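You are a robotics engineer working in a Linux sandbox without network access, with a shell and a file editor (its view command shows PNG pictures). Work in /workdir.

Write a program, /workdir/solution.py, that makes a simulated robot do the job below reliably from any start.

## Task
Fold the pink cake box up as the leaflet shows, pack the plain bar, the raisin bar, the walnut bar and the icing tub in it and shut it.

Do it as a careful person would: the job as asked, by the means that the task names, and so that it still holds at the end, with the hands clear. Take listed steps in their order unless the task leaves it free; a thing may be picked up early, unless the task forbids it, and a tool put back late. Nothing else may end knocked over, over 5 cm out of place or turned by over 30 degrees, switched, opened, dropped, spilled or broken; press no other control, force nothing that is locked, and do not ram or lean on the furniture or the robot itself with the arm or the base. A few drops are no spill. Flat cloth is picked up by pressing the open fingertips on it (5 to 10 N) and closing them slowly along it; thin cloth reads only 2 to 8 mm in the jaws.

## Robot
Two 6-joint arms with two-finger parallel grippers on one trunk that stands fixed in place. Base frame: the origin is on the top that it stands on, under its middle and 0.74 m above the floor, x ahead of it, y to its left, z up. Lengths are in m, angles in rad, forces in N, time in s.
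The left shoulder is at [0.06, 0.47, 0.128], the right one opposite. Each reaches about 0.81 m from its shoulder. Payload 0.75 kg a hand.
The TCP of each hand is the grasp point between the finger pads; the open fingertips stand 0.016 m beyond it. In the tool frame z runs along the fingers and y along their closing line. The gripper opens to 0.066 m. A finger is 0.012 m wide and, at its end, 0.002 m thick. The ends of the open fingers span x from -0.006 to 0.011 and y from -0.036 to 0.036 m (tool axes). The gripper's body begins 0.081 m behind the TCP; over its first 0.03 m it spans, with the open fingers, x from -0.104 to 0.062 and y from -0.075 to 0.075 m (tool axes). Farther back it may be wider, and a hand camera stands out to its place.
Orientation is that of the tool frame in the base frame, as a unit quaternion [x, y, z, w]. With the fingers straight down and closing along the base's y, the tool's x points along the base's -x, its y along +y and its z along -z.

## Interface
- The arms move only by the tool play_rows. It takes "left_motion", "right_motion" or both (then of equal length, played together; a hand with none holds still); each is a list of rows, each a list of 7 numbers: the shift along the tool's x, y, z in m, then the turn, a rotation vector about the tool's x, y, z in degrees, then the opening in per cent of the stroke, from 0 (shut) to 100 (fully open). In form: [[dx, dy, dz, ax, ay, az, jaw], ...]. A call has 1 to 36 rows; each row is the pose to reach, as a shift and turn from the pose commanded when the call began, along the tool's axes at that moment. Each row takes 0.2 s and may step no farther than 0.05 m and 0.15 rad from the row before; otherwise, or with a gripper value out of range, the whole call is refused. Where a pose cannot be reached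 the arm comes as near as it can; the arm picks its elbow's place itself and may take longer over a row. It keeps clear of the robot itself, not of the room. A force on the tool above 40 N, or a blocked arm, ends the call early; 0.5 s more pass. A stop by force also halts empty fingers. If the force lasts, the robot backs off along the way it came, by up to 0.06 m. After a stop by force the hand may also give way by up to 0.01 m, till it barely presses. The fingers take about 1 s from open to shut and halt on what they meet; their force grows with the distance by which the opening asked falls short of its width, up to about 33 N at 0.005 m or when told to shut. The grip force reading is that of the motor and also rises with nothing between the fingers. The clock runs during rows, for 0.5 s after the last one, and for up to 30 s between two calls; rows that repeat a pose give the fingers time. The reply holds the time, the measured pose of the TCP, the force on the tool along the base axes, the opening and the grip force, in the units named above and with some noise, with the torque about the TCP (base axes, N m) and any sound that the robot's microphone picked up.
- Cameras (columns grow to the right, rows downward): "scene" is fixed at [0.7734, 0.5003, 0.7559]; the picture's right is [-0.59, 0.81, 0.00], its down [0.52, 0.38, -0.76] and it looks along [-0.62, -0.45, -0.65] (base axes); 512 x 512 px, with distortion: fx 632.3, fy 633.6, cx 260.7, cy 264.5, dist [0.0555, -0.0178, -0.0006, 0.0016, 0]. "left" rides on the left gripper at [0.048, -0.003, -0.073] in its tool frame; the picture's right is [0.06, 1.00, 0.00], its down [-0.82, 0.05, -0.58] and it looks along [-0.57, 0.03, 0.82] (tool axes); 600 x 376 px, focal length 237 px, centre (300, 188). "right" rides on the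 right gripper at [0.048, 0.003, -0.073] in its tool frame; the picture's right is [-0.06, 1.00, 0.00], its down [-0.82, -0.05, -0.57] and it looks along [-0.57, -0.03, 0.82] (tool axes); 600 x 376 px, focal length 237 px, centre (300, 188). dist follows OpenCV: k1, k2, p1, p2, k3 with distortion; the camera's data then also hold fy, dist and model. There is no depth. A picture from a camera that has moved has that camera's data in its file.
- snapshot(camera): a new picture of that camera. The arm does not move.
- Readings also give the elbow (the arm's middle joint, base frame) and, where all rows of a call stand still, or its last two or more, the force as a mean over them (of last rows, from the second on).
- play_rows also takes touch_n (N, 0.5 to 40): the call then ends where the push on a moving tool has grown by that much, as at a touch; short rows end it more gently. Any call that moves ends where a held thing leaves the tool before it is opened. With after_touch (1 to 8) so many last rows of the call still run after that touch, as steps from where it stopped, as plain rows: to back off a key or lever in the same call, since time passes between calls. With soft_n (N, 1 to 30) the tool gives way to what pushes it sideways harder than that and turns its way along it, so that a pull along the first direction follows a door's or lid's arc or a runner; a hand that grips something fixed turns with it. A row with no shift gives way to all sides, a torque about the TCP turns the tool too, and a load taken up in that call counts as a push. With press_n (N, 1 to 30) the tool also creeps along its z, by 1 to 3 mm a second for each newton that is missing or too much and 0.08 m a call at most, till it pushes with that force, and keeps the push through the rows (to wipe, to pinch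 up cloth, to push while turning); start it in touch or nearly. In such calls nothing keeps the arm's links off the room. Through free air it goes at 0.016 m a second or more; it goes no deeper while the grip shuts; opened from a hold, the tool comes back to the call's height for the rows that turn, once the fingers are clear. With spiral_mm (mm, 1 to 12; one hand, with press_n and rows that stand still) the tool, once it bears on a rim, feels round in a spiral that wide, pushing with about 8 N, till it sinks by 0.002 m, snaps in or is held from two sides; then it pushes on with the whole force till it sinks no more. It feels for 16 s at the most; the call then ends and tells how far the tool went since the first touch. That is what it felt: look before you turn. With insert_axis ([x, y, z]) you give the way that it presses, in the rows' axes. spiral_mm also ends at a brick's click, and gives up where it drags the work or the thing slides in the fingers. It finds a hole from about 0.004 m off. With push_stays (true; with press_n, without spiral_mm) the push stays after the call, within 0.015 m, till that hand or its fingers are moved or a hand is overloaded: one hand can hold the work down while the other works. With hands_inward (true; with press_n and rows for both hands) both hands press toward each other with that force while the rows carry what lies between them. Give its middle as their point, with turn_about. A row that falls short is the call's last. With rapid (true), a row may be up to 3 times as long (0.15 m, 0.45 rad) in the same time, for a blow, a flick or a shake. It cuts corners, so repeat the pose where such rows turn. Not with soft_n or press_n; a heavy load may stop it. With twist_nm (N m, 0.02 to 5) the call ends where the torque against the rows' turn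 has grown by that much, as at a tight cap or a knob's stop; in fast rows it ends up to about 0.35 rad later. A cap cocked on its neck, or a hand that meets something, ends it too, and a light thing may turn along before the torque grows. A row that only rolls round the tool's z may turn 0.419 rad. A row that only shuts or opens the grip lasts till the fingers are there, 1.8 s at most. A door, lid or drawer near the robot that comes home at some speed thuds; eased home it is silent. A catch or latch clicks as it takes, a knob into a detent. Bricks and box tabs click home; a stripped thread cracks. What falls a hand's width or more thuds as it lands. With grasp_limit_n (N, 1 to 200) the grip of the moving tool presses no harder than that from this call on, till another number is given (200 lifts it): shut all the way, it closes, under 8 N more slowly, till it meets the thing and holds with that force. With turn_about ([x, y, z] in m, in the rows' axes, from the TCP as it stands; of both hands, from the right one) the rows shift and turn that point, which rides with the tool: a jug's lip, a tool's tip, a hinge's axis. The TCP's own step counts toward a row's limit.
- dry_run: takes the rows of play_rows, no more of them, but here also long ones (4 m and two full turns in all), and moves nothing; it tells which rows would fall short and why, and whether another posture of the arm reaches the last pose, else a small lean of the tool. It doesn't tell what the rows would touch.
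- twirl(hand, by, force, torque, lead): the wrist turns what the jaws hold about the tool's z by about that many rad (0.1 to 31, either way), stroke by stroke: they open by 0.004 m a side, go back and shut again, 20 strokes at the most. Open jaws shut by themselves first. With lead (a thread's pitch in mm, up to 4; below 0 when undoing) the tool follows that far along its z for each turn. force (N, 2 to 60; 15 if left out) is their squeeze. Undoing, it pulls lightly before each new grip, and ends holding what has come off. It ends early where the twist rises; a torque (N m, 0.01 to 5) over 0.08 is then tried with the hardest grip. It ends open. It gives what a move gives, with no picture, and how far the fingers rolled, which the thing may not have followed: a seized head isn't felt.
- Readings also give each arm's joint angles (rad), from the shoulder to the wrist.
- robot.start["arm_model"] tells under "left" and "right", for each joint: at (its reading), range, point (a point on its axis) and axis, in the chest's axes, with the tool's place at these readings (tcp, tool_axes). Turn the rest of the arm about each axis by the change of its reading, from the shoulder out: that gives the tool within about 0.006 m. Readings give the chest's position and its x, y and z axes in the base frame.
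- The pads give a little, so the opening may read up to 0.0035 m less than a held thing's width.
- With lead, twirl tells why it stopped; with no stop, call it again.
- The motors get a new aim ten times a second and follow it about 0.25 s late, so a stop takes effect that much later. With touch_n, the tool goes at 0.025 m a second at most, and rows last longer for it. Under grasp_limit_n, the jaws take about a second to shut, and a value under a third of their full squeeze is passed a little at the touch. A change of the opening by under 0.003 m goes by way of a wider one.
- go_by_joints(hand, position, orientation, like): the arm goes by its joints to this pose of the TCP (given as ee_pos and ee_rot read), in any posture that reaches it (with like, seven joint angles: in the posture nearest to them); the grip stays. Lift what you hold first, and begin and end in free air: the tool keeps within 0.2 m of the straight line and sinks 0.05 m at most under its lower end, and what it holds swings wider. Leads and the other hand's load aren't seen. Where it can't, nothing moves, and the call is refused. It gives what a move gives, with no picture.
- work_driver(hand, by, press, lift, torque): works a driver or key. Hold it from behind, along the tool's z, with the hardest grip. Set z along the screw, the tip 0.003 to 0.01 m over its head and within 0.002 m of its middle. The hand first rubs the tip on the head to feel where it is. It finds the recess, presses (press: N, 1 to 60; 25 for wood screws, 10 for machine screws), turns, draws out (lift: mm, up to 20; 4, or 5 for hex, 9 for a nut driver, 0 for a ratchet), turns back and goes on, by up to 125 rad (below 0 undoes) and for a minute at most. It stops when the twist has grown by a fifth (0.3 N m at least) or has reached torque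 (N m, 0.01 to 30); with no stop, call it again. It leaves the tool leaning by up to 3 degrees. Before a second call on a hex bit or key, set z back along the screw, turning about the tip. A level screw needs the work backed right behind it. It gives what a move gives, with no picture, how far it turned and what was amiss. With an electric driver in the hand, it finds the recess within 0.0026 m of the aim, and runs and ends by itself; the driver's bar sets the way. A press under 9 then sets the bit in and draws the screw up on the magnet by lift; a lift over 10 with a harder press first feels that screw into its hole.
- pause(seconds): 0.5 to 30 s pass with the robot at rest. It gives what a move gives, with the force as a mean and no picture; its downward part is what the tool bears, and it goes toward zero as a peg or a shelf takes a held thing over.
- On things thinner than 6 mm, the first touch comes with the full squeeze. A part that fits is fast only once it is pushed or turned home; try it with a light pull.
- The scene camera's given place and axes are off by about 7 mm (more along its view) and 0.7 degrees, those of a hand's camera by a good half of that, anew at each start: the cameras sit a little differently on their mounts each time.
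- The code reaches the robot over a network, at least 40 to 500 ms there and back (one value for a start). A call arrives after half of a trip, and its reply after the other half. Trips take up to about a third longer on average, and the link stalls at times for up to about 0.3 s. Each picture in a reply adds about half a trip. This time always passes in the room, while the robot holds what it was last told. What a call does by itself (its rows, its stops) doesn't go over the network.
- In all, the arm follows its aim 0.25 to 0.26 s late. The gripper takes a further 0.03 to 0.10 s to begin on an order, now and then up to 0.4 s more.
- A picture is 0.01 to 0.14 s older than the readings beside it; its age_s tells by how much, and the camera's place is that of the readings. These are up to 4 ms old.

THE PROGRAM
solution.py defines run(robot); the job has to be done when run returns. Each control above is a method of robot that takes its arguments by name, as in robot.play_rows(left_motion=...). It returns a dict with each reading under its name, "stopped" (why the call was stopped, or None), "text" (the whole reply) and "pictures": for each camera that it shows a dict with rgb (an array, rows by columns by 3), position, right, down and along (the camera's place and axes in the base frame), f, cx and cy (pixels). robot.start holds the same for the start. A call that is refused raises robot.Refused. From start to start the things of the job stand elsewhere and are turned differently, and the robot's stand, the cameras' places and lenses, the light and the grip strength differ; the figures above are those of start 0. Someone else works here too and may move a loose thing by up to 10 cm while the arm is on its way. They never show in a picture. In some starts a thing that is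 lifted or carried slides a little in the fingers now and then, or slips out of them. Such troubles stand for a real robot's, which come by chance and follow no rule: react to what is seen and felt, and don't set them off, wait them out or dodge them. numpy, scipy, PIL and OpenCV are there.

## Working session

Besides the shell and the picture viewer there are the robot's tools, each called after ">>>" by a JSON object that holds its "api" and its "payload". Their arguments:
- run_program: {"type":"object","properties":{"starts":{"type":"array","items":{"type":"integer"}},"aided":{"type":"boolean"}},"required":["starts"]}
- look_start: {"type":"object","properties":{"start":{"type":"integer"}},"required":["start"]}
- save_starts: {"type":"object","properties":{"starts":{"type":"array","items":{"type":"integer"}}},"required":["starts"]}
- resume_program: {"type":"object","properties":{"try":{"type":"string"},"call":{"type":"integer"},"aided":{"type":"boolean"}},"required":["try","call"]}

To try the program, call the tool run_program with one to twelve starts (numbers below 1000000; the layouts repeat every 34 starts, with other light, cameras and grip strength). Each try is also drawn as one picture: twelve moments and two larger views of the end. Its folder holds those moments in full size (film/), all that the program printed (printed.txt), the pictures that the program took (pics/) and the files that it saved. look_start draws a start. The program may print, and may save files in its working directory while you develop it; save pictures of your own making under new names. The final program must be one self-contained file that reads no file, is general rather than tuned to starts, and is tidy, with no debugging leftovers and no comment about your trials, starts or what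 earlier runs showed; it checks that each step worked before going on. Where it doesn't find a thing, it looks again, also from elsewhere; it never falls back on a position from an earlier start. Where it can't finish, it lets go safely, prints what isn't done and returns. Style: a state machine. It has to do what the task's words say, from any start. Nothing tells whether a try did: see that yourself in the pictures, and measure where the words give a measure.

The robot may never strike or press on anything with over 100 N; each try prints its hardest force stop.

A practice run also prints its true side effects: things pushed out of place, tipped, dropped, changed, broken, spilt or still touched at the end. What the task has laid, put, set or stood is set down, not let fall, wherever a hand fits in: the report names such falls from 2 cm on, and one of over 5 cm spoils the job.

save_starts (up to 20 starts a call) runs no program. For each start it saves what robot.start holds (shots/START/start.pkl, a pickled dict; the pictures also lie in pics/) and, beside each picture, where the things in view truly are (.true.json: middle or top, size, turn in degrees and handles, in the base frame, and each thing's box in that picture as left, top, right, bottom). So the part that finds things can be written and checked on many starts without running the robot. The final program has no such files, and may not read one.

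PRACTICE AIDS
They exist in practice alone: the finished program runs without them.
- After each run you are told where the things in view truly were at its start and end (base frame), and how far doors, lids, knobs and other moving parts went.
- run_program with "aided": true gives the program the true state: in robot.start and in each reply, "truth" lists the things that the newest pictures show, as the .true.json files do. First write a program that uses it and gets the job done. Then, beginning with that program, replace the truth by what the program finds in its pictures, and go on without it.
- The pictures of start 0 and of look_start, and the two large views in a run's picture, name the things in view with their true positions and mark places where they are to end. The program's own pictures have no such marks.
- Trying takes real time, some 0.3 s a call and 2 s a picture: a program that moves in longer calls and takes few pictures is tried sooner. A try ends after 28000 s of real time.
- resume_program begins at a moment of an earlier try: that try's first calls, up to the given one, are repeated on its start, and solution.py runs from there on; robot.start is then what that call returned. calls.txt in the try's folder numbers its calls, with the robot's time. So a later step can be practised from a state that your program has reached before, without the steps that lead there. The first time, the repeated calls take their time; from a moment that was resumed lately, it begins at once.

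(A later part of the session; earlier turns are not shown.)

```bash
cd /workdir; python3 - <<'E'
import json,pickle,numpy as np,cv2
for i in range(34):
    t=json.load(open(f'shots/{i}/pics/000_scene.true.json'))['things']
    d=pickle.load(open(f'shots/{i}/start.pkl','rb'))
    T={x['name']:x for x in t}
    b=T['pink cake box']; ins=T.get('pink cake box inside',{})
    s=f"{i:2d} box {ins.get('top')} y{b['yaw']} {b['size']} {ins.get('size')} "
    for n in ['plain bar','raisin bar','walnut bar','icing tub','small cutting board']:
        if n in T: s+=f"| {T[n]['centre'][:2]} {T[n]['yaw']:.0f}"
    print(s)
    print('    cam',d['pictures']['scene']['position'],round(d['pictures']['scene']['f']),'L',d['left_ee_pos'],'R',d['right_ee_pos'], d['arm_model']['left']['point'][0], d['chest position'])
names=set()
for i in range(34):
    for x in json.load(open(f'shots/{i}/pics/000_scene.true.json'))['things']: names.add(x['name'])
print(names)
E
```

```text
 0 box [0.168, -0.038, 0.002] y120.0 [0.191, 0.122, 0.002] [0.152, 0.096] | [0.255, 0.303] 97| [0.183, 0.31] 89| [0.112, 0.293] 98| [0.042, 0.294] 94| [0.15, 0.301] 94
    cam [0.7734 0.5003 0.7559] 632 L [0.313, 0.4858, 0.2831] R [0.3954, -0.4697, 0.2031] [0.06, 0.47, -0.048] [0.0001, 0.0, 0.128]
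 1 box [0.202, -0.04, 0.002] y68.0 [0.191, 0.122, 0.002] [0.152, 0.096] | [0.257, 0.269] 87| [0.187, 0.289] 79| [0.114, 0.284] 88| [0.046, 0.296] 84| [0.153, 0.285] 84
    cam [ 1.0874 -0.6196  0.8748] 679 L [0.3456, 0.4654, 0.3024] R [0.3957, -0.4703, 0.2035] [0.06, 0.47, -0.048] [-0.0001, -0.0002, 0.1279]
 2 box [0.233, -0.064, 0.002] y86.0 [0.191, 0.122, 0.002] [0.152, 0.096] | [0.228, 0.25] 87| [0.158, 0.269] 79| [0.085, 0.265] 88| [0.017, 0.277] 84| [0.124, 0.266] 84
    cam [ 0.6555 -0.5727  0.7727] 494 L [0.3317, 0.4343, 0.2297] R [0.3952, -0.4695, 0.2032] [0.06, 0.47, -0.048] [-0.0, -0.0001, 0.128]
 3 box [0.2, -0.043, 0.002] y71.0 [0.191, 0.122, 0.002] [0.152, 0.096] | [0.258, 0.271] 85| [0.188, 0.294] 77| [0.115, 0.292] 86| [0.048, 0.307] 82| [0.155, 0.292] 82
    cam [ 0.4916 -0.7468  1.199 ] 691 L [0.3095, 0.3944, 0.2701] R [0.3957, -0.4694, 0.2038] [0.06, 0.47, -0.048] [0.0, -0.0001, 0.128]
 4 box [0.18, -0.08, 0.002] y71.0 [0.191, 0.122, 0.002] [0.152, 0.096] | [0.242, 0.265] 99| [0.169, 0.269] 91| [0.099, 0.249] 100| [0.03, 0.246] 96
    cam [ 0.6689 -0.8387  0.8287] 615 L [0.277, 0.4245, 0.3042] R [0.2884, 0.0145, 0.2043] [0.06, 0.47, -0.048] [0.0002, 0.0001, 0.1278]
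 5 box [0.185, -0.086, 0.002] y108.0 [0.191, 0.122, 0.002] [0.152, 0.096] | [0.208, 0.3] 93| [0.136, 0.312] 85| [0.064, 0.3] 94| [-0.005, 0.306] 90| [0.103, 0.305] 90
    cam [ 0.4995 -0.5902  0.8561] 543 L [0.3347, 0.4258, 0.2957] R [0.3952, -0.47, 0.2032] [0.06, 0.47, -0.048] [0.0001, -0.0, 0.1279]
 6 box [0.181, -0.141, 0.002] y107.0 [0.191, 0.122, 0.002] [0.152, 0.096] | [0.232, 0.295] 94| [0.088, 0.292] 95| [0.019, 0.295] 91| [0.127, 0.297] 91
    cam [ 0.3447 -0.9754  0.8939] 691 L [0.308, 0.4505, 0.2864] R [0.2885, 0.0128, 0.2043] [0.06, 0.47, -0.048] [-0.0001, -0.0001, 0.1279]
 7 box [0.225, -0.128, 0.002] y77.0 [0.191, 0.122, 0.002] [0.152, 0.096] | [0.249, 0.244] 80| [0.182, 0.272] 72| [0.109, 0.276] 81| [0.043, 0.297] 77
    cam [ 0.3382 -0.8035  1.0662] 670 L [0.2792, 0.3113, 0.3363] R [0.2888, 0.0084, 0.2073] [0.06, 0.47, -0.048] [-0.0, 0.0002, 0.1279]
 8 box [0.167, -0.114, 0.002] y82.0 [0.191, 0.122, 0.002] [0.152, 0.096] | [0.224, 0.305] 108| [0.151, 0.297] 100| [0.085, 0.266] 109| [0.017, 0.252] 105
    cam [ 0.9692 -1.0971  0.9813] 691 L [0.2768, 0.4312, 0.3334] R [0.2886, 0.0112, 0.2043] [0.06, 0.47, -0.048] [-0.0, 0.0001, 0.1281]
 9 box [0.238, -0.074, 0.002] y73.0 [0.191, 0.122, 0.002] [0.152, 0.096] | [0.269, 0.298] 89| [0.198, 0.315] 81| [0.125, 0.308] 90| [0.057, 0.318] 86| [0.165, 0.31] 86
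    cam [0.6922 0.5213 0.6966] 525 L [0.3095, 0.3908, 0.3142] R [0.3955, -0.4709, 0.2032] [0.06, 0.47, -0.048] [0.0, 0.0, 0.128]
10 box [0.152, -0.144, 0.002] y97.0 [0.191, 0.122, 0.002] [0.152, 0.096] | [0.21, 0.226] 71| [0.148, 0.264] 63| [0.076, 0.28] 72| [0.014, 0.31] 68| [0.114, 0.27] 68
    cam [0.9836 1.065  1.2061] 691 L [0.3397, 0.4385, 0.3343] R [0.3955, -0.4701, 0.2034] [0.06, 0.47, -0.048] [0.0, -0.0001, 0.128]
11 box [0.193, -0.043, 0.002] y105.0 [0.191, 0.122, 0.002] [0.152, 0.096] | [0.277, 0.281] 89| [0.206, 0.298] 81| [0.133, 0.291] 90| [0.065, 0.301] 86| [0.172, 0.293] 86
    cam [ 0.2907 -0.5729  0.9325] 534 L [0.268, 0.4125, 0.2908] R [0.3951, -0.4693, 0.2034] [0.06, 0.47, -0.048] [0.0003, -0.0, 0.1281]
12 box [0.164, -0.125, 0.002] y85.0 [0.191, 0.122, 0.002] [0.152, 0.096] | [0.207, 0.283] 98| [0.134, 0.288] 90| [0.064, 0.27] 99| [-0.006, 0.268] 95| [0.102, 0.278] 95
    cam [ 0.3973 -0.5372  0.9295] 510 L [0.3055, 0.3542, 0.3202] R [0.3955, -0.47, 0.2035] [0.06, 0.47, -0.048] [-0.0001, -0.0001, 0.128]
13 box [0.189, -0.039, 0.002] y68.0 [0.191, 0.122, 0.002] [0.152, 0.096] | [0.229, 0.267] 81| [0.161, 0.293] 73| [0.088, 0.297] 82| [0.022, 0.316] 78| [0.128, 0.293] 78
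    cam [ 0.4835 -0.6066  0.8453] 506 L [0.2839, 0.3897, 0.2946] R [0.3957, -0.469, 0.2032] [0.06, 0.47, -0.048] [-0.0001, 0.0002, 0.1279]
14 box [0.191, -0.048, 0.002] y84.0 [0.191, 0.122, 0.002] [0.152, 0.096] | [0.266, 0.288] 89| [0.195, 0.304] 81| [0.122, 0.297] 90| [0.054, 0.306] 86| [0.162, 0.299] 86
    cam [ 0.3315 -0.5872  0.9136] 525 L [0.3463, 0.3741, 0.242] R [0.3953, -0.4693, 0.2033] [0.06, 0.47, -0.048] [0.0, -0.0001, 0.128]
15 box [0.147, -0.134, 0.002] y92.0 [0.191, 0.122, 0.002] [0.152, 0.096] | [0.22, 0.264] 81| [0.153, 0.291] 73| [0.08, 0.294] 82| [0.013, 0.314] 78| [0.119, 0.291] 78
    cam [0.8498 0.5199 1.143 ] 691 L [0.3229, 0.4409, 0.2919] R [0.3955, -0.4695, 0.2035] [0.06, 0.47, -0.048] [0.0001, -0.0001, 0.1282]
16 box [0.221, -0.06, 0.002] y84.0 [0.191, 0.122, 0.002] [0.152, 0.096] | [0.27, 0.255] 81| [0.202, 0.281] 73| [0.129, 0.284] 82| [0.062, 0.303] 78| [0.168, 0.281] 78
    cam [ 0.6127 -0.5386  0.8527] 473 L [0.4107, 0.4297, 0.2686] R [0.3954, -0.4694, 0.2036] [0.06, 0.47, -0.048] [-0.0001, -0.0, 0.1278]
17 box [0.173, -0.054, 0.002] y64.0 [0.191, 0.122, 0.002] [0.152, 0.096] | [0.217, 0.297] 93| [0.145, 0.308] 85| [0.073, 0.296] 94| [0.004, 0.301] 90| [0.112, 0.301] 90
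    cam [0.2578 0.5705 0.928 ] 611 L [0.3563, 0.4392, 0.2899] R [0.3957, -0.4693, 0.2038] [0.06, 0.47, -0.048] [0.0001, 0.0001, 0.1279]
18 box [0.246, -0.026, 0.002] y84.0 [0.191, 0.122, 0.002] [0.152, 0.096] | [0.277, 0.312] 93| [0.205, 0.324] 85| [0.133, 0.312] 94| [0.064, 0.317] 90| [0.172, 0.317] 90
    cam [ 0.7814 -0.5084  0.7519] 491 L [0.3156, 0.3558, 0.2845] R [0.3953, -0.4705, 0.2032] [0.06, 0.47, -0.048] [0.0001, -0.0001, 0.1281]
19 box [0.134, -0.134, 0.002] y105.0 [0.191, 0.122, 0.002] [0.152, 0.096] | [0.237, 0.271] 96| [0.165, 0.279] 88| [0.093, 0.264] 97| [0.024, 0.265] 93| [0.132, 0.271] 93
    cam [ 0.5612 -0.4851  0.9082] 481 L [0.3231, 0.4364, 0.2918] R [0.3956, -0.4686, 0.2037] [0.06, 0.47, -0.048] [0.0001, 0.0, 0.1281]
20 box [0.195, -0.096, 0.002] y124.0 [0.191, 0.122, 0.002] [0.152, 0.096] | [0.284, 0.305] 100| [0.211, 0.308] 92| [0.141, 0.287] 101| [0.072, 0.284] 97
    cam [ 0.9972 -0.7013  1.4121] 691 L [0.2987, 0.337, 0.325] R [0.2893, 0.011, 0.2046] [0.06, 0.47, -0.048] [-0.0001, 0.0001, 0.128]
21 box [0.239, -0.04, 0.002] y73.0 [0.191, 0.122, 0.002] [0.152, 0.096] | [0.221, 0.234] 76| [0.156, 0.266] 68| [0.083, 0.275] 77| [0.019, 0.3] 73
    cam [0.6723 0.5518 0.8147] 530 L [0.3298, 0.4997, 0.239] R [0.2888, 0.0071, 0.2041] [0.06, 0.47, -0.048] [0.0, 0.0001, 0.128]
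22 box [0.184, -0.151, 0.002] y81.0 [0.191, 0.122, 0.002] [0.152, 0.096] | [0.252, 0.292] 100| [0.18, 0.296] 92| [0.109, 0.275] 101| [0.04, 0.272] 97| [0.148, 0.285] 97
    cam [0.6615 0.3976 0.7716] 522 L [0.2907, 0.3005, 0.3305] R [0.3953, -0.4705, 0.2033] [0.06, 0.47, -0.048] [0.0, -0.0, 0.1281]
23 box [0.243, -0.074, 0.002] y104.0 [0.191, 0.122, 0.002] [0.152, 0.096] | [0.248, 0.256] 82| [0.179, 0.281] 74| [0.106, 0.283] 83| [0.04, 0.301] 79
    cam [ 0.4344 -0.8342  1.0447] 651 L [0.3143, 0.4905, 0.2642] R [0.2889, 0.0057, 0.2044] [0.06, 0.47, -0.048] [0.0001, 0.0002, 0.128]
24 box None y91.0 [0.191, 0.122, 0.002] None | [0.229, 0.284] 103| [0.156, 0.283] 95| [0.087, 0.258] 104| [0.018, 0.25] 100| [0.125, 0.27] 100
    cam [0.5441 0.6742 0.707 ] 594 L [0.4053, 0.4253, 0.2591] R [0.2892, 0.0039, 0.2045] [0.06, 0.47, -0.048] [0.0002, -0.0, 0.1282]
25 box [0.195, -0.032, 0.002] y57.0 [0.191, 0.122, 0.002] [0.152, 0.096] | [0.207, 0.276] 85| [0.138, 0.298] 77| [0.065, 0.296] 86
    cam [ 0.5214 -0.8797  0.8087] 691 L [0.3391, 0.3941, 0.2357] R [0.2891, 0.0056, 0.2044] [0.06, 0.47, -0.048] [0.0001, 0.0001, 0.128]
26 box [0.242, -0.082, 0.002] y82.0 [0.191, 0.122, 0.002] [0.152, 0.096] | [0.284, 0.3] 91| [0.212, 0.315] 83| [0.14, 0.305] 92| [0.071, 0.312] 88| [0.179, 0.309] 88
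    cam [ 0.7244 -0.6228  0.6641] 528 L [0.2783, 0.3128, 0.319] R [0.3954, -0.47, 0.203] [0.06, 0.47, -0.048] [-0.0002, 0.0001, 0.1282]
27 box [0.204, -0.077, 0.002] y129.0 [0.191, 0.122, 0.002] [0.152, 0.096] | [0.206, 0.252] 84| [0.137, 0.275] 76| [0.064, 0.274] 85| [-0.004, 0.29] 81| [0.103, 0.273] 81
    cam [1.1859 1.4674 1.364 ] 691 L [0.3109, 0.3803, 0.2873] R [0.3952, -0.4701, 0.2032] [0.06, 0.47, -0.048] [0.0002, -0.0001, 0.128]
28 box [0.21, -0.05, 0.002] y92.0 [0.191, 0.122, 0.002] [0.152, 0.096] | [0.241, 0.295] 105| [0.168, 0.292] 97| [0.1, 0.266] 106| [0.031, 0.257] 102| [0.137, 0.279] 102
    cam [ 0.6072 -0.5824  0.7867] 485 L [0.2777, 0.3733, 0.3142] R [0.3956, -0.4698, 0.2034] [0.06, 0.47, -0.048] [-0.0001, 0.0001, 0.128]
29 box [0.227, -0.123, 0.002] y67.0 [0.191, 0.122, 0.002] [0.152, 0.096] | [0.229, 0.218] 67| [0.17, 0.261] 59| [0.1, 0.282] 68| [0.041, 0.317] 64| [0.138, 0.269] 64
    cam [0.2842 0.0371 1.0353] 504 L [0.2749, 0.4196, 0.28] R [0.2889, 0.0133, 0.2038] [0.06, 0.47, -0.048] [-0.0002, 0.0001, 0.1279]
30 box [0.241, -0.125, 0.002] y100.0 [0.191, 0.122, 0.002] [0.152, 0.096] | [0.27, 0.245] 85| [0.201, 0.267] 77| [0.128, 0.266] 86| [0.06, 0.281] 82| [0.167, 0.265] 82
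    cam [0.662  0.3146 0.9379] 477 L [0.348, 0.4629, 0.2327] R [0.3954, -0.4696, 0.203] [0.06, 0.47, -0.048] [0.0001, 0.0, 0.1279]
31 box [0.221, -0.108, 0.002] y77.0 [0.191, 0.122, 0.002] [0.152, 0.096] | [0.222, 0.269] 83| [0.154, 0.294] 75| [0.081, 0.294] 84| [0.014, 0.311] 80| [0.12, 0.292] 80
    cam [ 0.6203 -0.5365  0.8304] 475 L [0.3228, 0.4479, 0.2817] R [0.3953, -0.4702, 0.2037] [0.06, 0.47, -0.048] [0.0, -0.0, 0.1281]
32 box [0.143, -0.033, 0.002] y108.0 [0.191, 0.122, 0.002] [0.152, 0.096] | [0.205, 0.285] 93| [0.133, 0.297] 85| [0.061, 0.285] 94| [-0.008, 0.289] 90
    cam [1.4412 1.2534 1.2497] 691 L [0.2946, 0.3675, 0.3284] R [0.2889, 0.0024, 0.204] [0.06, 0.47, -0.048] [0.0001, -0.0, 0.1281]
33 box [0.195, -0.05, 0.002] y116.0 [0.191, 0.122, 0.002] [0.152, 0.096] | [0.25, 0.269] 82| [0.182, 0.295] 74| [0.109, 0.297] 83| [0.042, 0.315] 79| [0.148, 0.294] 79
    cam [ 0.691  -0.5916  1.1924] 682 L [0.2794, 0.3122, 0.3307] R [0.3954, -0.47, 0.2034] [0.06, 0.47, -0.048] [0.0001, 0.0001, 0.1279]
{'walnut bar', 'pink cake box right back ear', 'pink cake box right lid wing', 'pink cake box left lid wing', 'icing tub', 'pink cake box back wall', 'pink cake box left back ear', 'pink cake box right wall top', 'raisin bar', 'pink cake box left inner wall', 'pink cake box left front ear', 'pink cake box', 'pink cake box inside', 'pink cake box right inner wall', 'pink cake box front wall', 'small cutting board', 'pink cake box left outer wall', 'pink cake box lid', 'pink cake box left wall top', 'plain bar', 'pink cake box right outer wall', 'pink cake box right front ear'}
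```

```bash
cd /workdir; python3 - <<'E'
import cv2,numpy as np
ims=[cv2.imread(f'/workdir/shots/{i}/pics/000_scene.png') for i in range(34)]
sub=ims[18:34]
cv2.imwrite(f'/workdir/v/m2.png',cv2.resize(np.vstack([np.hstack(sub[r*4:r*4+4]) for r in range(4)]),None,fx=0.8,fy=0.8,interpolation=cv2.INTER_AREA))
E
```

```text
(no output)
```

View /workdir/v/m2.png

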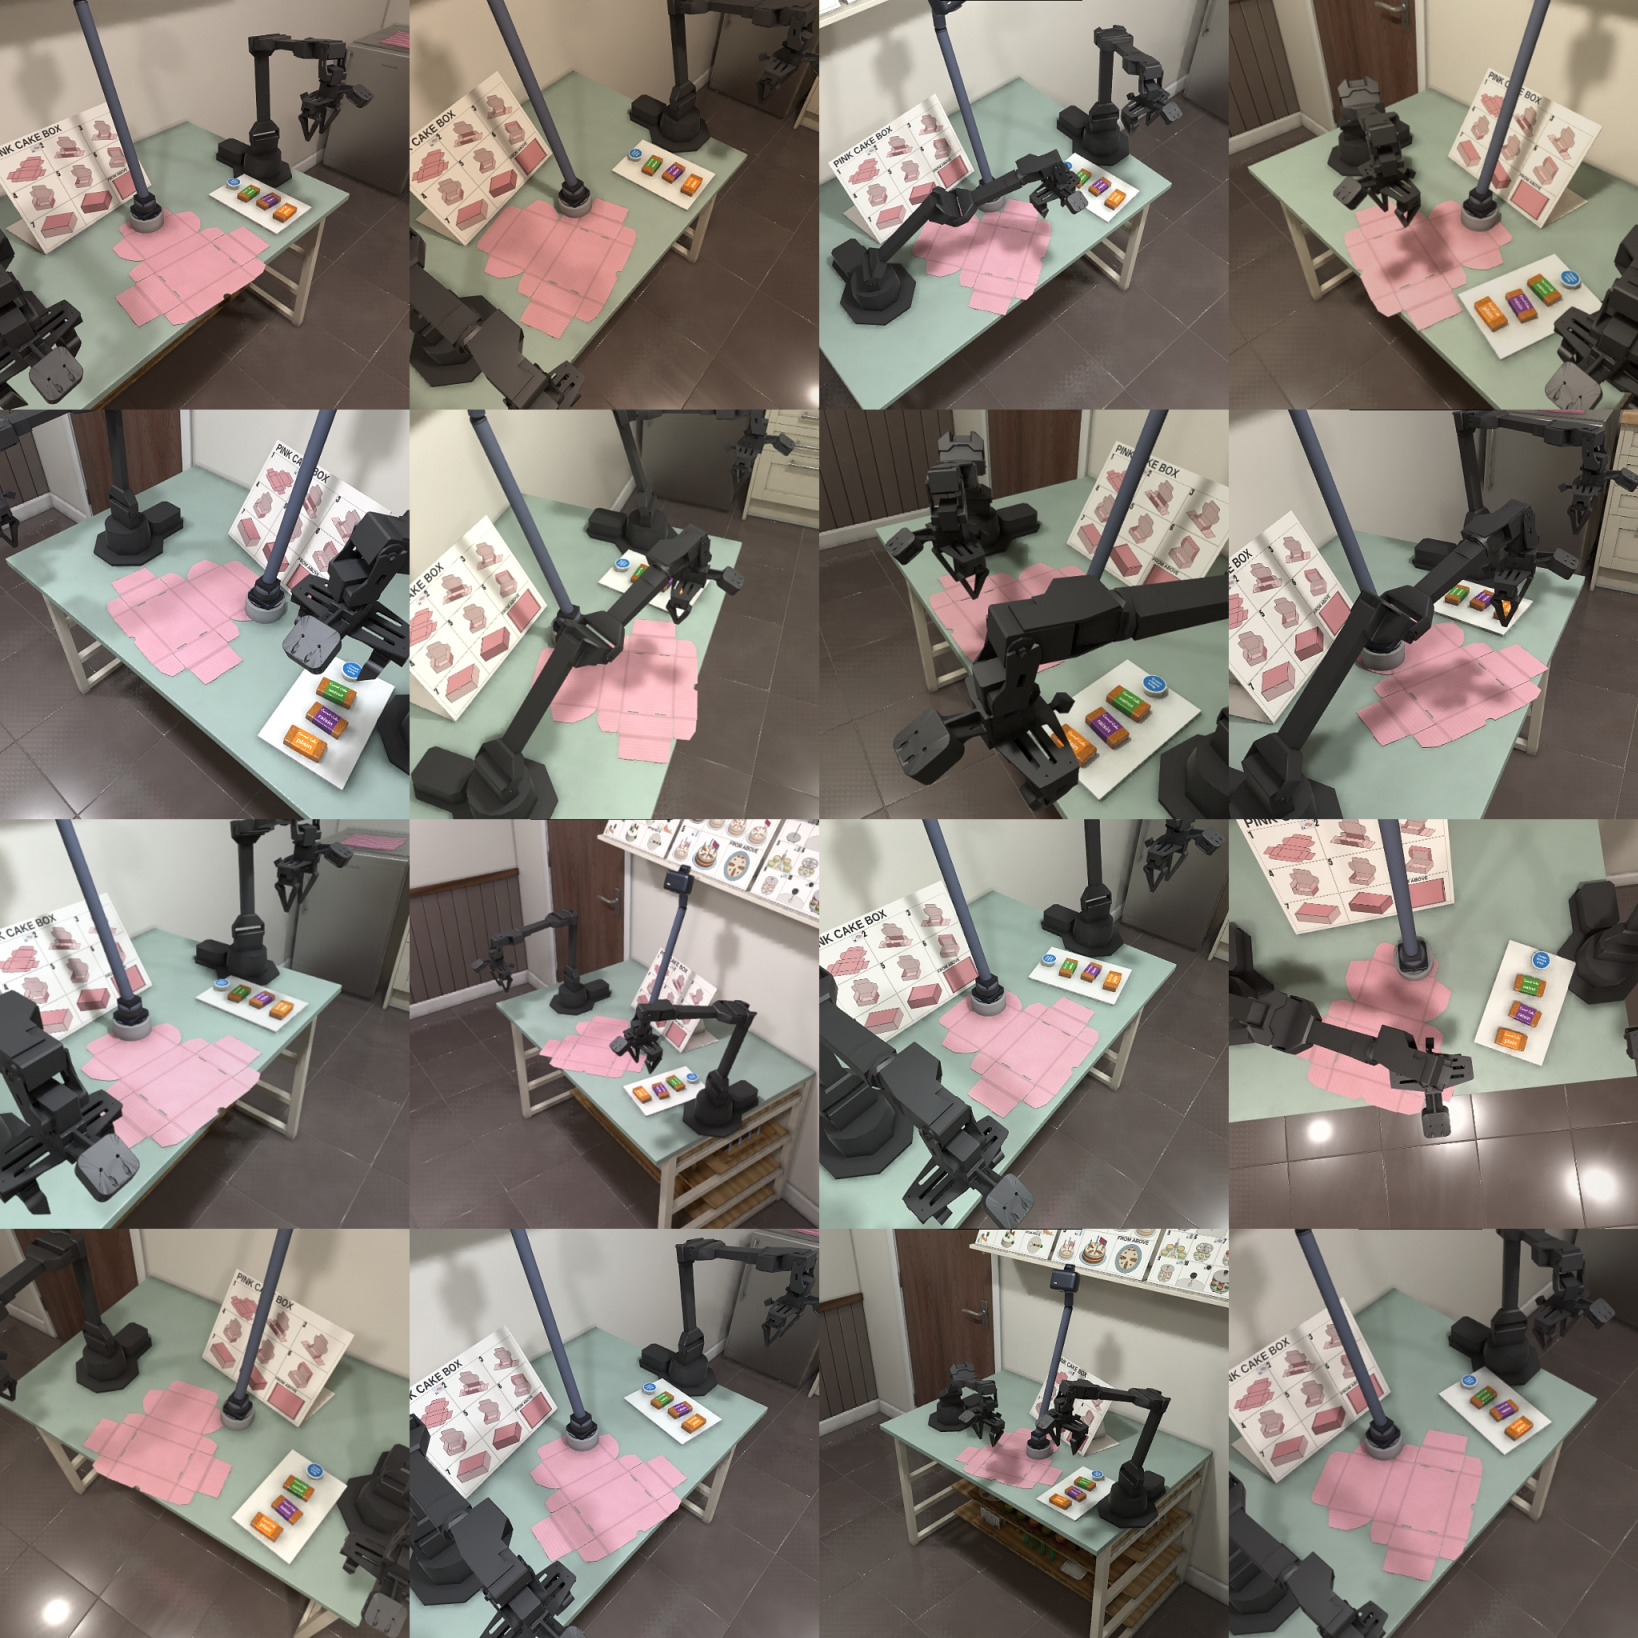

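```bash
cd /workdir; cat > geo.py <<'E'
import json,pickle,numpy as np,cv2,collections
acc=collections.defaultdict(list)
for i in range(34):
  for c in ['scene','left','right']:
    t=json.load(open(f'shots/{i}/pics/000_{c}.true.json'))['things']
    T={x['name']:x for x in t}
    if 'pink cake box inside' not in T: continue
    o=np.array(T['pink cake box inside']['top']);o[2]=0
    a=np.radians(T['pink cake box']['yaw']-90)
    R=np.array([[np.cos(a),np.sin(a),0],[-np.sin(a),np.cos(a),0],[0,0,1]])
    for n,x in T.items():
        if n.startswith('pink') and 'centre' in x:
            acc[n,'c'].append(R@(x['centre']-o))
            if 'pivot' in x:
                acc[n,'p'].append(R@(x['pivot']-o));acc[n,'ax'].append(R@x['axis'])
                acc[n,'so'].append(x['shut_open']+[x['now']])
            if 'handles' in x:
                for k,h in enumerate(x['handles']): acc[n,'h%d'%k].append(R@(h-o))
for k in sorted(acc):
    v=np.array(acc[k]); s=1000 if k[1] not in('ax','so') else 1
    print(k,len(v),np.round(v.mean(0)*s,1),np.round(v.std(0)*s,1))
E
python3 geo.py
cat > rect.py <<'E'
import json,pickle,numpy as np,cv2,sys
def proj(p,P):
    d=P-np.array(p['position']); x=d@np.array(p['right']);y=d@np.array(p['down']);z=d@np.array(p['along'])
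    x=x/z;y=y/z
    if 'dist' in p:
        k1,k2,p1,p2,k3=p['dist'];r=x*x+y*y;g=1+k1*r+k2*r*r+k3*r**3
        x,y=x*g+2*p1*x*y+p2*(r+2*x*x),y*g+p1*(r+2*y*y)+2*p2*x*y
    return np.stack([p['f']*x+p['cx'],p.get('fy',p['f'])*y+p['cy']],-1)
if __name__=='__main__':
  out=[]
  for i in map(int,sys.argv[1:]):
    d=pickle.load(open(f'shots/{i}/start.pkl','rb'));p=d['pictures']['scene']
    T={x['name']:x for x in json.load(open(f'shots/{i}/pics/000_scene.true.json'))['things']}
    o=np.array(T['pink cake box inside']['top']);a=np.radians(T['pink cake box']['yaw']-90)
    ex=np.array([np.cos(a),np.sin(a),0]);ey=np.array([-np.sin(a),np.cos(a),0])
    U,V=np.meshgrid(np.arange(-0.24,0.24,0.0005),np.arange(-0.31,0.15,0.0005))
    P=o+V[...,None]*ex+U[...,None]*ey
    uv=proj(p,P).astype(np.float32)
    im=cv2.remap(p['rgb'][...,::-1],uv[...,0],uv[...,1],cv2.INTER_CUBIC)
    out.append(im)
  cv2.imwrite('v/r.png',np.hstack(out))
E
python3 rect.py 0 5
```

```text
('pink cake box', 'c') 99 [4. 0. 1.] [0.3 0.4 0. ]
('pink cake box back wall', 'ax') 30 [0. 1. 0.] [0. 0. 0.]
('pink cake box back wall', 'c') 30 [-85.7   0.2   1. ] [0.4 0.7 0. ]
('pink cake box back wall', 'p') 30 [-57.1  -0.1   1. ] [0.4 0.4 0. ]
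('pink cake box back wall', 'so') 30 [90.  0.  0.] [0. 0. 0.]
('pink cake box front wall', 'ax') 57 [-0. -1.  0.] [0. 0. 0.]
('pink cake box front wall', 'c') 57 [93.  -0.1  1. ] [0.3 0.4 0. ]
('pink cake box front wall', 'p') 57 [65.1 -0.1  1. ] [0.4 0.4 0. ]
('pink cake box front wall', 'so') 57 [90.  0.  0.] [0. 0. 0.]
('pink cake box left back ear', 'ax') 48 [-1.  0.  0.] [0. 0. 0.]
('pink cake box left back ear', 'c') 48 [ -84.2 -120.5    1. ] [0.8 0.6 0. ]
('pink cake box left back ear', 'h0') 48 [ -80.  -142.5    1. ] [0.7 0.6 0. ]
('pink cake box left back ear', 'p') 48 [-86.1 -93.4   1. ] [0.6 0.5 0. ]
('pink cake box left back ear', 'so') 48 [90.  0.  0.] [0. 0. 0.]
('pink cake box left front ear', 'ax') 93 [-1.  0.  0.] [0. 0. 0.]
('pink cake box left front ear', 'c') 93 [  91.8 -120.5    1. ] [0.7 0.5 0. ]
('pink cake box left front ear', 'h0') 93 [  87.8 -142.5    1. ] [0.8 0.5 0. ]
('pink cake box left front ear', 'p') 93 [ 93.9 -93.5   1. ] [0.6 0.5 0. ]
('pink cake box left front ear', 'so') 93 [90.  0.  0.] [0. 0. 0.]
('pink cake box left inner wall', 'ax') 72 [-1.  0.  0.] [0. 0. 0.]
('pink cake box left inner wall', 'c') 72 [   3.8 -185.6    1. ] [1.  0.4 0. ]
('pink cake box left inner wall', 'h0') 72 [   3.8 -206.1    1. ] [1.  0.4 0. ]
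('pink cake box left inner wall', 'p') 72 [   3.8 -157.6    1. ] [0.9 0.5 0. ]
('pink cake box left inner wall', 'so') 72 [90.  0.  0.] [0. 0. 0.]
('pink cake box left lid wing', 'ax') 6 [-1.  0.  0.] [0. 0. 0.]
('pink cake box left lid wing', 'c') 6 [-177.3 -107.7    1. ] [0.2 0.2 0. ]
('pink cake box left lid wing', 'h0') 6 [-190.4 -127.7    1. ] [0.3 0.3 0. ]
('pink cake box left lid wing', 'p') 6 [-173.7  -86.5    1. ] [0.  0.7 0. ]
('pink cake box left lid wing', 'so') 6 [90.  0.  0.] [0. 0. 0.]
('pink cake box left outer wall', 'ax') 90 [-1.  0.  0.] [0. 0. 0.]
('pink cake box left outer wall', 'c') 90 [   4.  -124.5    1. ] [0.7 0.4 0. ]
('pink cake box left outer wall', 'p') 90 [  3.9 -95.9   1. ] [0.6 0.4 0. ]
('pink cake box left outer wall', 'so') 90 [90.  0.  0.] [0. 0. 0.]
('pink cake box left wall top', 'ax') 84 [-1.  0.  0.] [0. 0. 0.]
('pink cake box left wall top', 'c') 84 [   3.9 -155.3    1. ] [0.7 0.4 0. ]
('pink cake box left wall top', 'p') 84 [   3.7 -152.8    1. ] [0.9 0.3 0. ]
('pink cake box left wall top', 'so') 84 [90.  0.  0.] [0. 0. 0.]
('pink cake box lid', 'ax') 6 [0. 1. 0.] [0. 0. 0.]
('pink cake box lid', 'c') 6 [-174.     1.1    1. ] [0.7 0.3 0. ]
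('pink cake box lid', 'p') 6 [-113.7    0.6    1. ] [0.3 0.2 0. ]
('pink cake box lid', 'so') 6 [90.  0.  0.] [0. 0. 0.]
('pink cake box right back ear', 'ax') 42 [ 1. -0.  0.] [0. 0. 0.]
('pink cake box right back ear', 'c') 42 [-84.  120.5   1. ] [0.6 0.6 0. ]
('pink cake box right back ear', 'h0') 42 [-80.  142.4   1. ] [0.6 0.6 0. ]
('pink cake box right back ear', 'p') 42 [-86.1  93.5   1. ] [0.5 0.5 0. ]
('pink cake box right back ear', 'so') 42 [90.  0.  0.] [0. 0. 0.]
('pink cake box right front ear', 'ax') 54 [ 1. -0.  0.] [0. 0. 0.]
('pink cake box right front ear', 'c') 54 [ 92.1 120.4   1. ] [0.7 0.6 0. ]
('pink cake box right front ear', 'h0') 54 [ 88.2 142.5   1. ] [0.7 0.6 0. ]
('pink cake box right front ear', 'p') 54 [94.  93.4  1. ] [0.6 0.5 0. ]
('pink cake box right front ear', 'so') 54 [90.  0.  0.] [0. 0. 0.]
('pink cake box right inner wall', 'ax') 69 [ 1. -0.  0.] [0. 0. 0.]
('pink cake box right inner wall', 'c') 69 [  4.1 185.6   1. ] [0.9 0.4 0. ]
('pink cake box right inner wall', 'h0') 69 [  4.  205.9   1. ] [1.  0.4 0. ]
('pink cake box right inner wall', 'p') 69 [  4.  157.7   1. ] [0.8 0.4 0. ]
('pink cake box right inner wall', 'so') 69 [90.  0.  0.] [0. 0. 0.]
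('pink cake box right lid wing', 'ax') 18 [ 1. -0.  0.] [0. 0. 0.]
('pink cake box right lid wing', 'c') 18 [-176.   109.4    1. ] [0.5 1.  0. ]
('pink cake box right lid wing', 'h0') 18 [-189.1  129.2    1. ] [1.  1.2 0. ]
('pink cake box right lid wing', 'p') 18 [-173.    88.1    1. ] [0.4 0.9 0. ]
('pink cake box right lid wing', 'so') 18 [90.  0.  0.] [0. 0. 0.]
('pink cake box right outer wall', 'ax') 54 [ 1. -0.  0.] [0. 0. 0.]
('pink cake box right outer wall', 'c') 54 [  4.  124.5   1. ] [0.8 0.4 0. ]
('pink cake box right outer wall', 'p') 54 [ 4.  95.9  1. ] [0.6 0.4 0. ]
('pink cake box right outer wall', 'so') 54 [90.  0.  0.] [0. 0. 0.]
('pink cake box right wall top', 'ax') 60 [ 1. -0.  0.] [0. 0. 0.]
('pink cake box right wall top', 'c') 60 [  4.  155.2   1. ] [0.8 0.3 0. ]
('pink cake box right wall top', 'p') 60 [  4.1 152.8   1. ] [0.9 0.3 0. ]
('pink cake box right wall top', 'so') 60 [90.  0.  0.] [0. 0. 0.]
```

View /workdir/v/r.png

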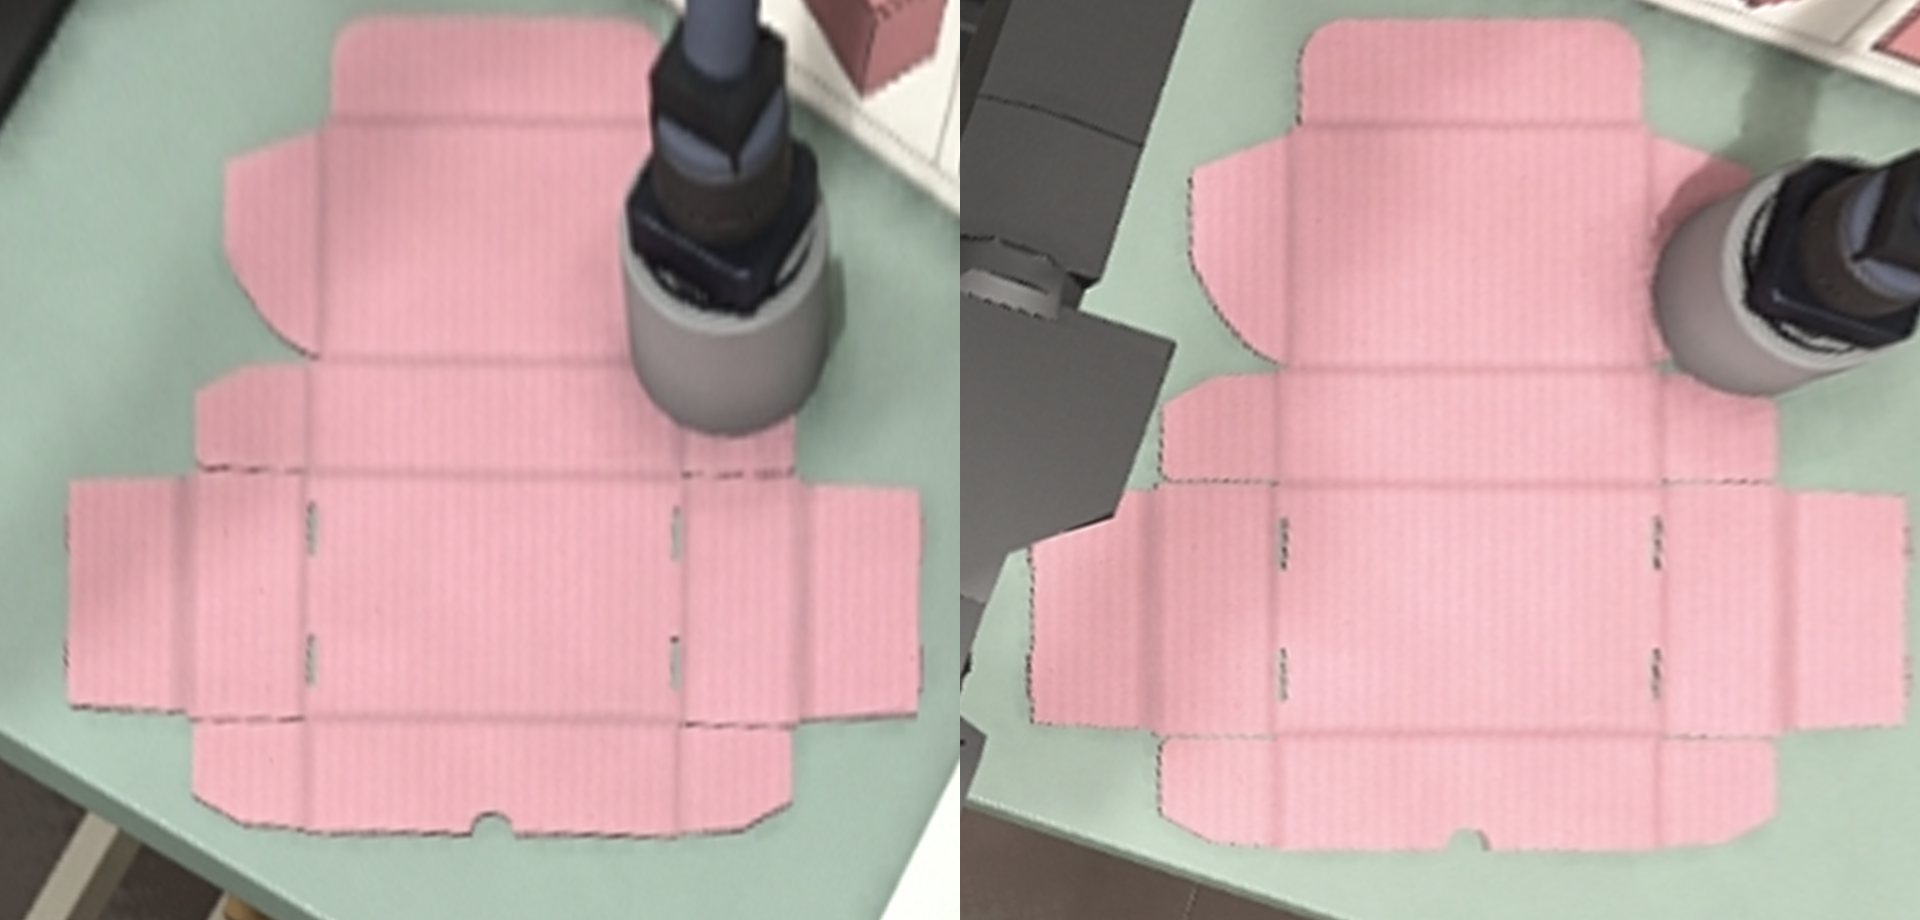

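```bash
mkdir -p /workdir/dev && cd /workdir/dev && cat > base.py <<'E'
import numpy as np, cv2, json, pickle, os
from scipy.spatial.transform import Rotation as Rot, Slerp
np.set_printoptions(precision=4, suppress=True, linewidth=160)
def unit(v):
    v=np.array(v,float); return v/np.linalg.norm(v)
def frame(z,y):
    z=unit(z); y=np.array(y,float); y=unit(y-z*(y@z)); return np.column_stack([np.cross(y,z),y,z])
def rotv(v): return Rot.from_rotvec(v).as_matrix()
def Rz(d): return rotv([0,0,np.radians(d)])
def Rx(d): return rotv([np.radians(d),0,0])
def Ry(d): return rotv([0,np.radians(d),0])
E
cat > mk.sh <<'E'
#!/bin/bash
cd /workdir/dev; cat "$@" > ../solution.py; python3 -m py_compile ../solution.py && echo built
E
chmod +x mk.sh
cat > e1.py <<'E'
def run(robot):
    import time,sys
    print(os.getcwd(), sys.version, os.listdir('.'), os.path.exists('/workdir/dev/base.py'))
    print([a for a in dir(robot) if not a.startswith('_')])
    def go(h,p,R):
        try:
            r=robot.go_by_joints(hand=h,position=list(map(float,p)),orientation=list(map(float,Rot.from_matrix(R).as_quat())))
        except robot.Refused as e:
            print('refused',e); return
        print(r['text'] if go.n<1 else (r['clock'],r[h+'_ee_pos'],r[h+'_ee_rot'],r[h+'_force'],r[h+'_joint angles'])); go.n+=1
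        print('cmd',p,Rot.from_matrix(R).as_quat(), list(r['pictures']))
        return r
    go.n=0
    go('right',[0.2,-0.12,0.17],frame([0,0.3,-1],[-1,0,0]))
    r=robot.snapshot(camera='right'); print(r['text']); print(r.keys())
    r=robot.snapshot(camera='scene')
    r=robot.play_rows(right_motion=[[0,0,0.01,0,0,0,100],[0,0,0.02,0,0,0,100]]); print(r['text']); print(list(r['pictures']))
    print(r.get('truth'))
    r=robot.dry_run(right_motion=[[0,0,0.01,0,0,0,100],[0.5,0,0.02,0,0,0,100]]); print(r['text'])
    go('right',[0.0,-0.17,0.22],frame([-1,0.2,-0.1],[0.2,1,0])@Rz(180))
    robot.snapshot(camera='right');robot.snapshot(camera='scene')
    go('left',[0.0,0.12,0.17],frame([-1,-0.3,-1.0],[-0.3,1,0])@Rz(180))
    robot.snapshot(camera='left');robot.snapshot(camera='scene')
E
./mk.sh base.py e1.py
```

```text
built
```

>>> {"api": "run_program", "payload": {"starts": [18], "aided": true}}

```text
start 18: the program ran to its end; ended at 9 s after 11 calls; force stops 0; side effects: none; picture: runs/003_start18/film.png
truly, at the start (base frame, m): pink cake box middle [0.25, -0.026, 0.001], turned 84.0 degrees; plain bar middle [0.277, 0.312, 0.02], turned 93.0 degrees; pink cake box inside top [0.246, -0.026, 0.002], turned 84.0 degrees; raisin bar middle [0.205, 0.324, 0.02], turned 85.0 degrees; walnut bar middle [0.133, 0.312, 0.02], turned 94.0 degrees; icing tub middle [0.064, 0.317, 0.021], turned 90.0 degrees; small cutting board middle [0.172, 0.317, 0.005], turned 90.0 degrees; pink cake box right inner wall middle [0.268, 0.158, 0.001], turned to 0.0 degrees (shut 90.0, open 0.0); pink cake box right wall top middle [0.265, 0.128, 0.001], turned to 0.0 degrees (shut 90.0, open 0.0); pink cake box left inner wall middle [0.231,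 -0.211, 0.001], turned to 0.0 degrees (shut 90.0, open 0.0); pink cake box left front ear middle [0.325, -0.155, 0.001], turned to -0.0 degrees (shut 90.0, open 0.0); pink cake box right outer wall middle [0.262, 0.097, 0.001], turned to 0.0 degrees (shut 90.0, open 0.0); pink cake box left wall top middle [0.234, -0.181, 0.001], turned to 0.0 degrees (shut 90.0, open 0.0); pink cake box right front ear middle [0.349, 0.085, 0.001], turned to -0.0 degrees (shut 90.0, open 0.0); pink cake box right back ear middle [0.174, 0.102, 0.001], turned to 0.0 degrees (shut 90.0, open 0.0); pink cake box left outer wall middle [0.237, -0.15, 0.001], turned to 0.0 degrees (shut 90.0, open 0.0)
truly, at the end (base frame, m): pink cake box middle [0.25, -0.026, 0.001], turned 84.0 degrees; plain bar middle [0.277, 0.312, 0.02], turned 93.0 degrees; pink cake box inside top [0.246, -0.026, 0.002], turned 84.0 degrees; raisin bar middle [0.205, 0.324, 0.02], turned 85.0 degrees; walnut bar middle [0.133, 0.312, 0.02], turned 94.0 degrees; icing tub middle [0.064, 0.317, 0.021], turned 90.0 degrees; pink cake box right lid wing middle [0.081, 0.1, 0.001], turned to 0.0 degrees (shut 90.0, open 0.0); pink cake box tuck flap middle [-0.012, 0.0, 0.001], turned to -0.0 degrees (shut 90.0, open 0.0); pink cake box lid middle [0.073, -0.009, 0.001], turned to 0.0 degrees (shut 90.0, open 0.0); pink cake box left lid wing middle [0.06, -0.117, 0.001], turned to 0.0 degrees (shut 90.0, open 0.0); pink cake box right back ear middle [0.174, 0.102, 0.001], turned to 0.0 degrees (shut 90.0, open 0.0); leaflet middle [-0.211, -0.09, 0.133], turned 99.0 degrees; pink cake box left back ear middle [0.15, -0.137, 0.001], turned to 0.0 degrees (shut 90.0, open 0.0); pink cake box back wall middle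 [0.161, -0.017, 0.001], turned to -0.0 degrees (shut 90.0, open 0.0); pink cake box right outer wall middle [0.262, 0.097, 0.001], turned to 0.0 degrees (shut 90.0, open 0.0); small cutting board middle [0.172, 0.317, 0.005], turned 90.0 degrees
truly, parts that move: pink cake box right inner wall turns from 90 (shut) to 0 (open) degrees: 0 at the start, 0 to 0 on the way, 0 at the end; pink cake box right wall top turns from 90 (shut) to 0 (open) degrees: 0 at the start, 0 to 0 on the way, 0 at the end; pink cake box left inner wall turns from 90 (shut) to 0 (open) degrees: 0 at the start, 0 to 0 on the way, 0 at the end; pink cake box left front ear turns from 90 (shut) to 0 (open) degrees: -0 at the start, -0 to -0 on the way, -0 at the end; pink cake box right outer wall turns from 90 (shut) to 0 (open) degrees: 0 at the start, 0 to 0 on the way, 0 at the end; pink cake box left wall top turns from 90 (shut) to 0 (open) degrees: 0 at the start, 0 to 0 on the way, 0 at the end; pink cake box right front ear turns from 90 (shut) to 0 (open) degrees: -0 at the start, -0 to -0 on the way, -0 at the end; pink cake box right back ear turns from 90 (shut) to 0 (open) degrees: 0 at the start, 0 to 0 on the way, 0 at the end
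oves': 'turns', 'axis': [-0.99, 0.1, 0.0], 'pivot': [0.151, -0.11, 0.001], 'now': 0.0, 'shut_open': [90.0, 0.0]}, {'name': 'pink cake box left outer wall', 'centre': [0.237, -0.15, 0.001], 'moves': 'turns', 'axis': [-0.99, 0.1, 0.0], 'pivot': [0.24, -0.122, 0.001], 'now': 0.0, 'shut_open': [90.0, 0.0]}, {'name': 'pink cake box left wall top', 'centre': [0.234, -0.181, 0.001], 'moves': 'turns', 'axis': [-0.99, 0.1, 0.0], 'pivot': [0.234, -0.178, 0.001], 'now': 0.0, 'shut_open': [90.0, 0.0]}, {'name': 'pink cake box back wall', 'centre': [0.161, -0.017, 0.001], 'moves': 'turns', 'axis': [0.1, 0.99, 0.0], 'pivot': [0.189, -0.02, 0.001], 'now': -0.0, 'shut_open': [90.0, 0.0]}, {'name': 'pink cake box left inner wall', 'centre': [0.231, -0.211, 0.001], 'handles': [[0.229, -0.231, 0.001]], 'moves': 'turns', 'axis': [-0.99, 0.1, 0.0], 'pivot': [0.234, -0.183, 0.001], 'now': 0.0, 'shut_open': [90.0, 0.0]}, {'name': 'pink cake box left front ear', 'centre': [0.325, -0.155, 0.001], 'handles': [[0.319, -0.177, 0.001]], 'moves': 'turns', 'axis': [-0.99, 0.1, 0.0], 'pivot': [0.33, -0.128, 0.001], 'now': -0.0, 'shut_open': [90.0, 0.0]}, {'name': 'pink cake box left lid wing', 'centre': [0.06, -0.117, 0.001], 'handles': [[0.044, -0.135, 0.001]], 'moves': 'turns', 'axis': [-0.99, 0.1, 0.0], 'pivot': [0.065, -0.096, 0.001], 'now': 0.0, 'shut_open': [90.0, 0.0]}, {'name': 'pink cake box lid', 'centre': [0.073, -0.009, 0.001], 'moves': 'turns', 'axis': [0.1, 0.99, 0.0], 'pivot': [0.132, -0.015, 0.001], 'now': 0.0, 'shut_open': [90.0, 0.0]}, {'name': 'pink cake box front wall', 'centre': [0.338, -0.035, 0.001], 'moves': 'turns', 'axis': [-0.1, -0.99, 0.0], 'pivot': [0.31, -0.033, 0.001], 'now': 0.0, 'shut_open': [90.0, 0.0]}, {'name': 'pink cake box right back ear', 'centre': [0.174, 0.102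, 0.001], 'handles': [[0.18, 0.124, 0.001]], 'moves': 'turns', 'axis': [0.99, -0.1, 0.0], 'pivot': [0.17, 0.076, 0.001], 'now': 0.0, 'shut_open': [90.0, 0.0]}]
right hand would fall short: row 2 (row 2: the arm would meet the robot's body; short by 0.235 m and 0.0 rad; another posture of the arm reaches the last pose)
(5.8, [-0.0006, -0.17, 0.2172], [0.741, -0.072, -0.664, -0.064], [-0.8, 0.2, 1.5], [1.098, 0.005, 0.0, 2.246, 1.306, 1.716, -2.285])
cmd [0.0, -0.17, 0.22] [ 0.7372 -0.073  -0.6684 -0.0662] []
(8.6, [0.0011, 0.1211, 0.1676], [0.911, 0.135, -0.385, 0.052], [0.4, 0.0, 1.6], [1.323, -0.047, 0.0, 2.04, 0.85, 1.257, -1.85])
cmd [0.0, 0.12, 0.17] [ 0.91    0.1336 -0.3884  0.057 ] []
```

```bash
cd /workdir; ls runs/*/ runs/*/pics; cut -c1-400 runs/003_start18/printed.txt; cat runs/003_start18/calls.txt | cut -c1-200
```

```text
runs/003_start18/:
calls.txt
film
film.png
pics
printed.txt
solution.py

runs/003_start18/pics:
000_left.json
000_left.png
000_right.json
000_right.png
000_scene.json
000_scene.png
002_right.json
002_right.png
003_scene.json
003_scene.png
007_right.json
007_right.png
008_scene.json
008_scene.png
010_left.json
010_left.png
011_scene.json
011_scene.png
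/workdir/runs/003_start18 3.13.15 (main, Aug  5 2026, 12:25:43) [GCC 15.3.0] ['.link', 'solution.py', 'printed.txt', 'pics'] True
['Refused', 'start']
clock: 2.1
left_ee_pos: [0.3159, 0.3558, 0.2843]
left_ee_rot: [0.0, 1.0, 0.004, -0.005]
left_force: [0.7, -0.3, 1.6]
left_torque: [0.05, 0.07, 0.03]
left_width: 0.0662
left_grip_force: 0.1
left_joint angles: [0.421, -0.239, 0.0, 1.641, -0.002, 1.752, 0.419]
left_elbow: [0.0457, 0.4741, 0.433]
right_ee_pos: [0.2009, -0.1206, 0.1633]
right_ee_rot: [-0.699, 0.702, 0.098, 0.091]
right_force: [0.6, 3.4, 1.3]
right_torque: [-0.08, 0.0, 0.01]
right_width: 0.066
right_grip_force: 0.1
right_joint angles: [1.122, -0.07, 0.0, 1.894, 0.141, 1.08, -0.497]
right_elbow: [0.0765, -0.4357, 0.4303]
chest position: [0.0001, -0.0001, 0.1281]
chest axes: [[1.0, 0.0, 0.0], [0.0, 1.0, 0.0], [0.0, 0.0, 1.0]]
cmd [0.2, -0.12, 0.17] [ 0.6996 -0.6996 -0.1027 -0.1027] []
taken
dict_keys(['stopped', 'text', 'taken', 'truth', 'pictures'])
clock: 3.5
left_ee_pos: [0.3158, 0.3558, 0.2843]
left_ee_rot: [0.0, 1.0, 0.004, -0.005]
left_force: [1.5, -0.3, 0.7]
left_torque: [0.0, 0.08, 0.01]
left_width: 0.0662
left_grip_force: 0.1
left_joint angles: [0.421, -0.239, 0.0, 1.641, -0.002, 1.752, 0.419]
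left_elbow: [0.0457, 0.4741, 0.433]
right_ee_pos: [0.2005, -0.1159, 0.1491]
right_ee_rot: [-0.698, 0.702, 0.101, 0.098]
right_force: [0.7, -0.1, 1.9]
right_torque: [-0.06, 0.02, 0.02]
right_width: 0.066
right_grip_force: 0.0
right_joint angles: [1.129, -0.051, 0.0, 1.927, 0.143, 1.018, -0.499]
right_elbow: [0.0784, -0.4289, 0.4305]
right joints allow a turn about the tool's z of: [3.491, -2.443]
chest position: [0.0001, -0.0001, 0.1281]
chest axes: [[1.0, 0.0, 0.0], [0.0, 1.0, 0.0], [0.0, 0.0, 1.0]]
[]
[{'name': 'pink cake box', 'centre': [0.25, -0.026, 0.001], 'size': [0.191, 0.122, 0.002], 'yaw': 84.0, 'tilt': 0, 'foot_top_z': [0.0, 0.002]}, {'name': 'plain bar', 'centre': [0.277, 0.312, 0.02], 'size': [0.075, 0.04, 0.02], 'yaw': 93.0, 'tilt': 0, 'foot_top_z': [0.01, 0.03]}, {'name': 'pink cake box inside', 'top': [0.246, -0.026, 0.002], 'size': [0.152, 0.096], 'yaw': 84.0}, {'name': 'raisin b
right hand would fall short: row 2 (row 2: the arm would meet the robot's body; short by 0.235 m and 0.0 rad; another posture of the arm reaches the last pose)
(5.8, [-0.0006, -0.17, 0.2172], [0.741, -0.072, -0.664, -0.064], [-0.8, 0.2, 1.5], [1.098, 0.005, 0.0, 2.246, 1.306, 1.716, -2.285])
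cmd [0.0, -0.17, 0.22] [ 0.7372 -0.073  -0.6684 -0.0662] []
(8.6, [0.0011, 0.1211, 0.1676], [0.911, 0.135, -0.385, 0.052], [0.4, 0.0, 1.6], [1.323, -0.047, 0.0, 2.04, 0.85, 1.257, -1.85])
cmd [0.0, 0.12, 0.17] [ 0.91    0.1336 -0.3884  0.057 ] []
1 2.1 s go_by_joints
2 2.2 s snapshot
3 2.4 s snapshot
4 3.5 s play_rows
5 3.6 s dry_run
6 5.8 s go_by_joints
7 5.9 s snapshot
8 6.1 s snapshot
9 8.6 s go_by_joints
10 8.8 s snapshot
11 8.9 s snapshot
```

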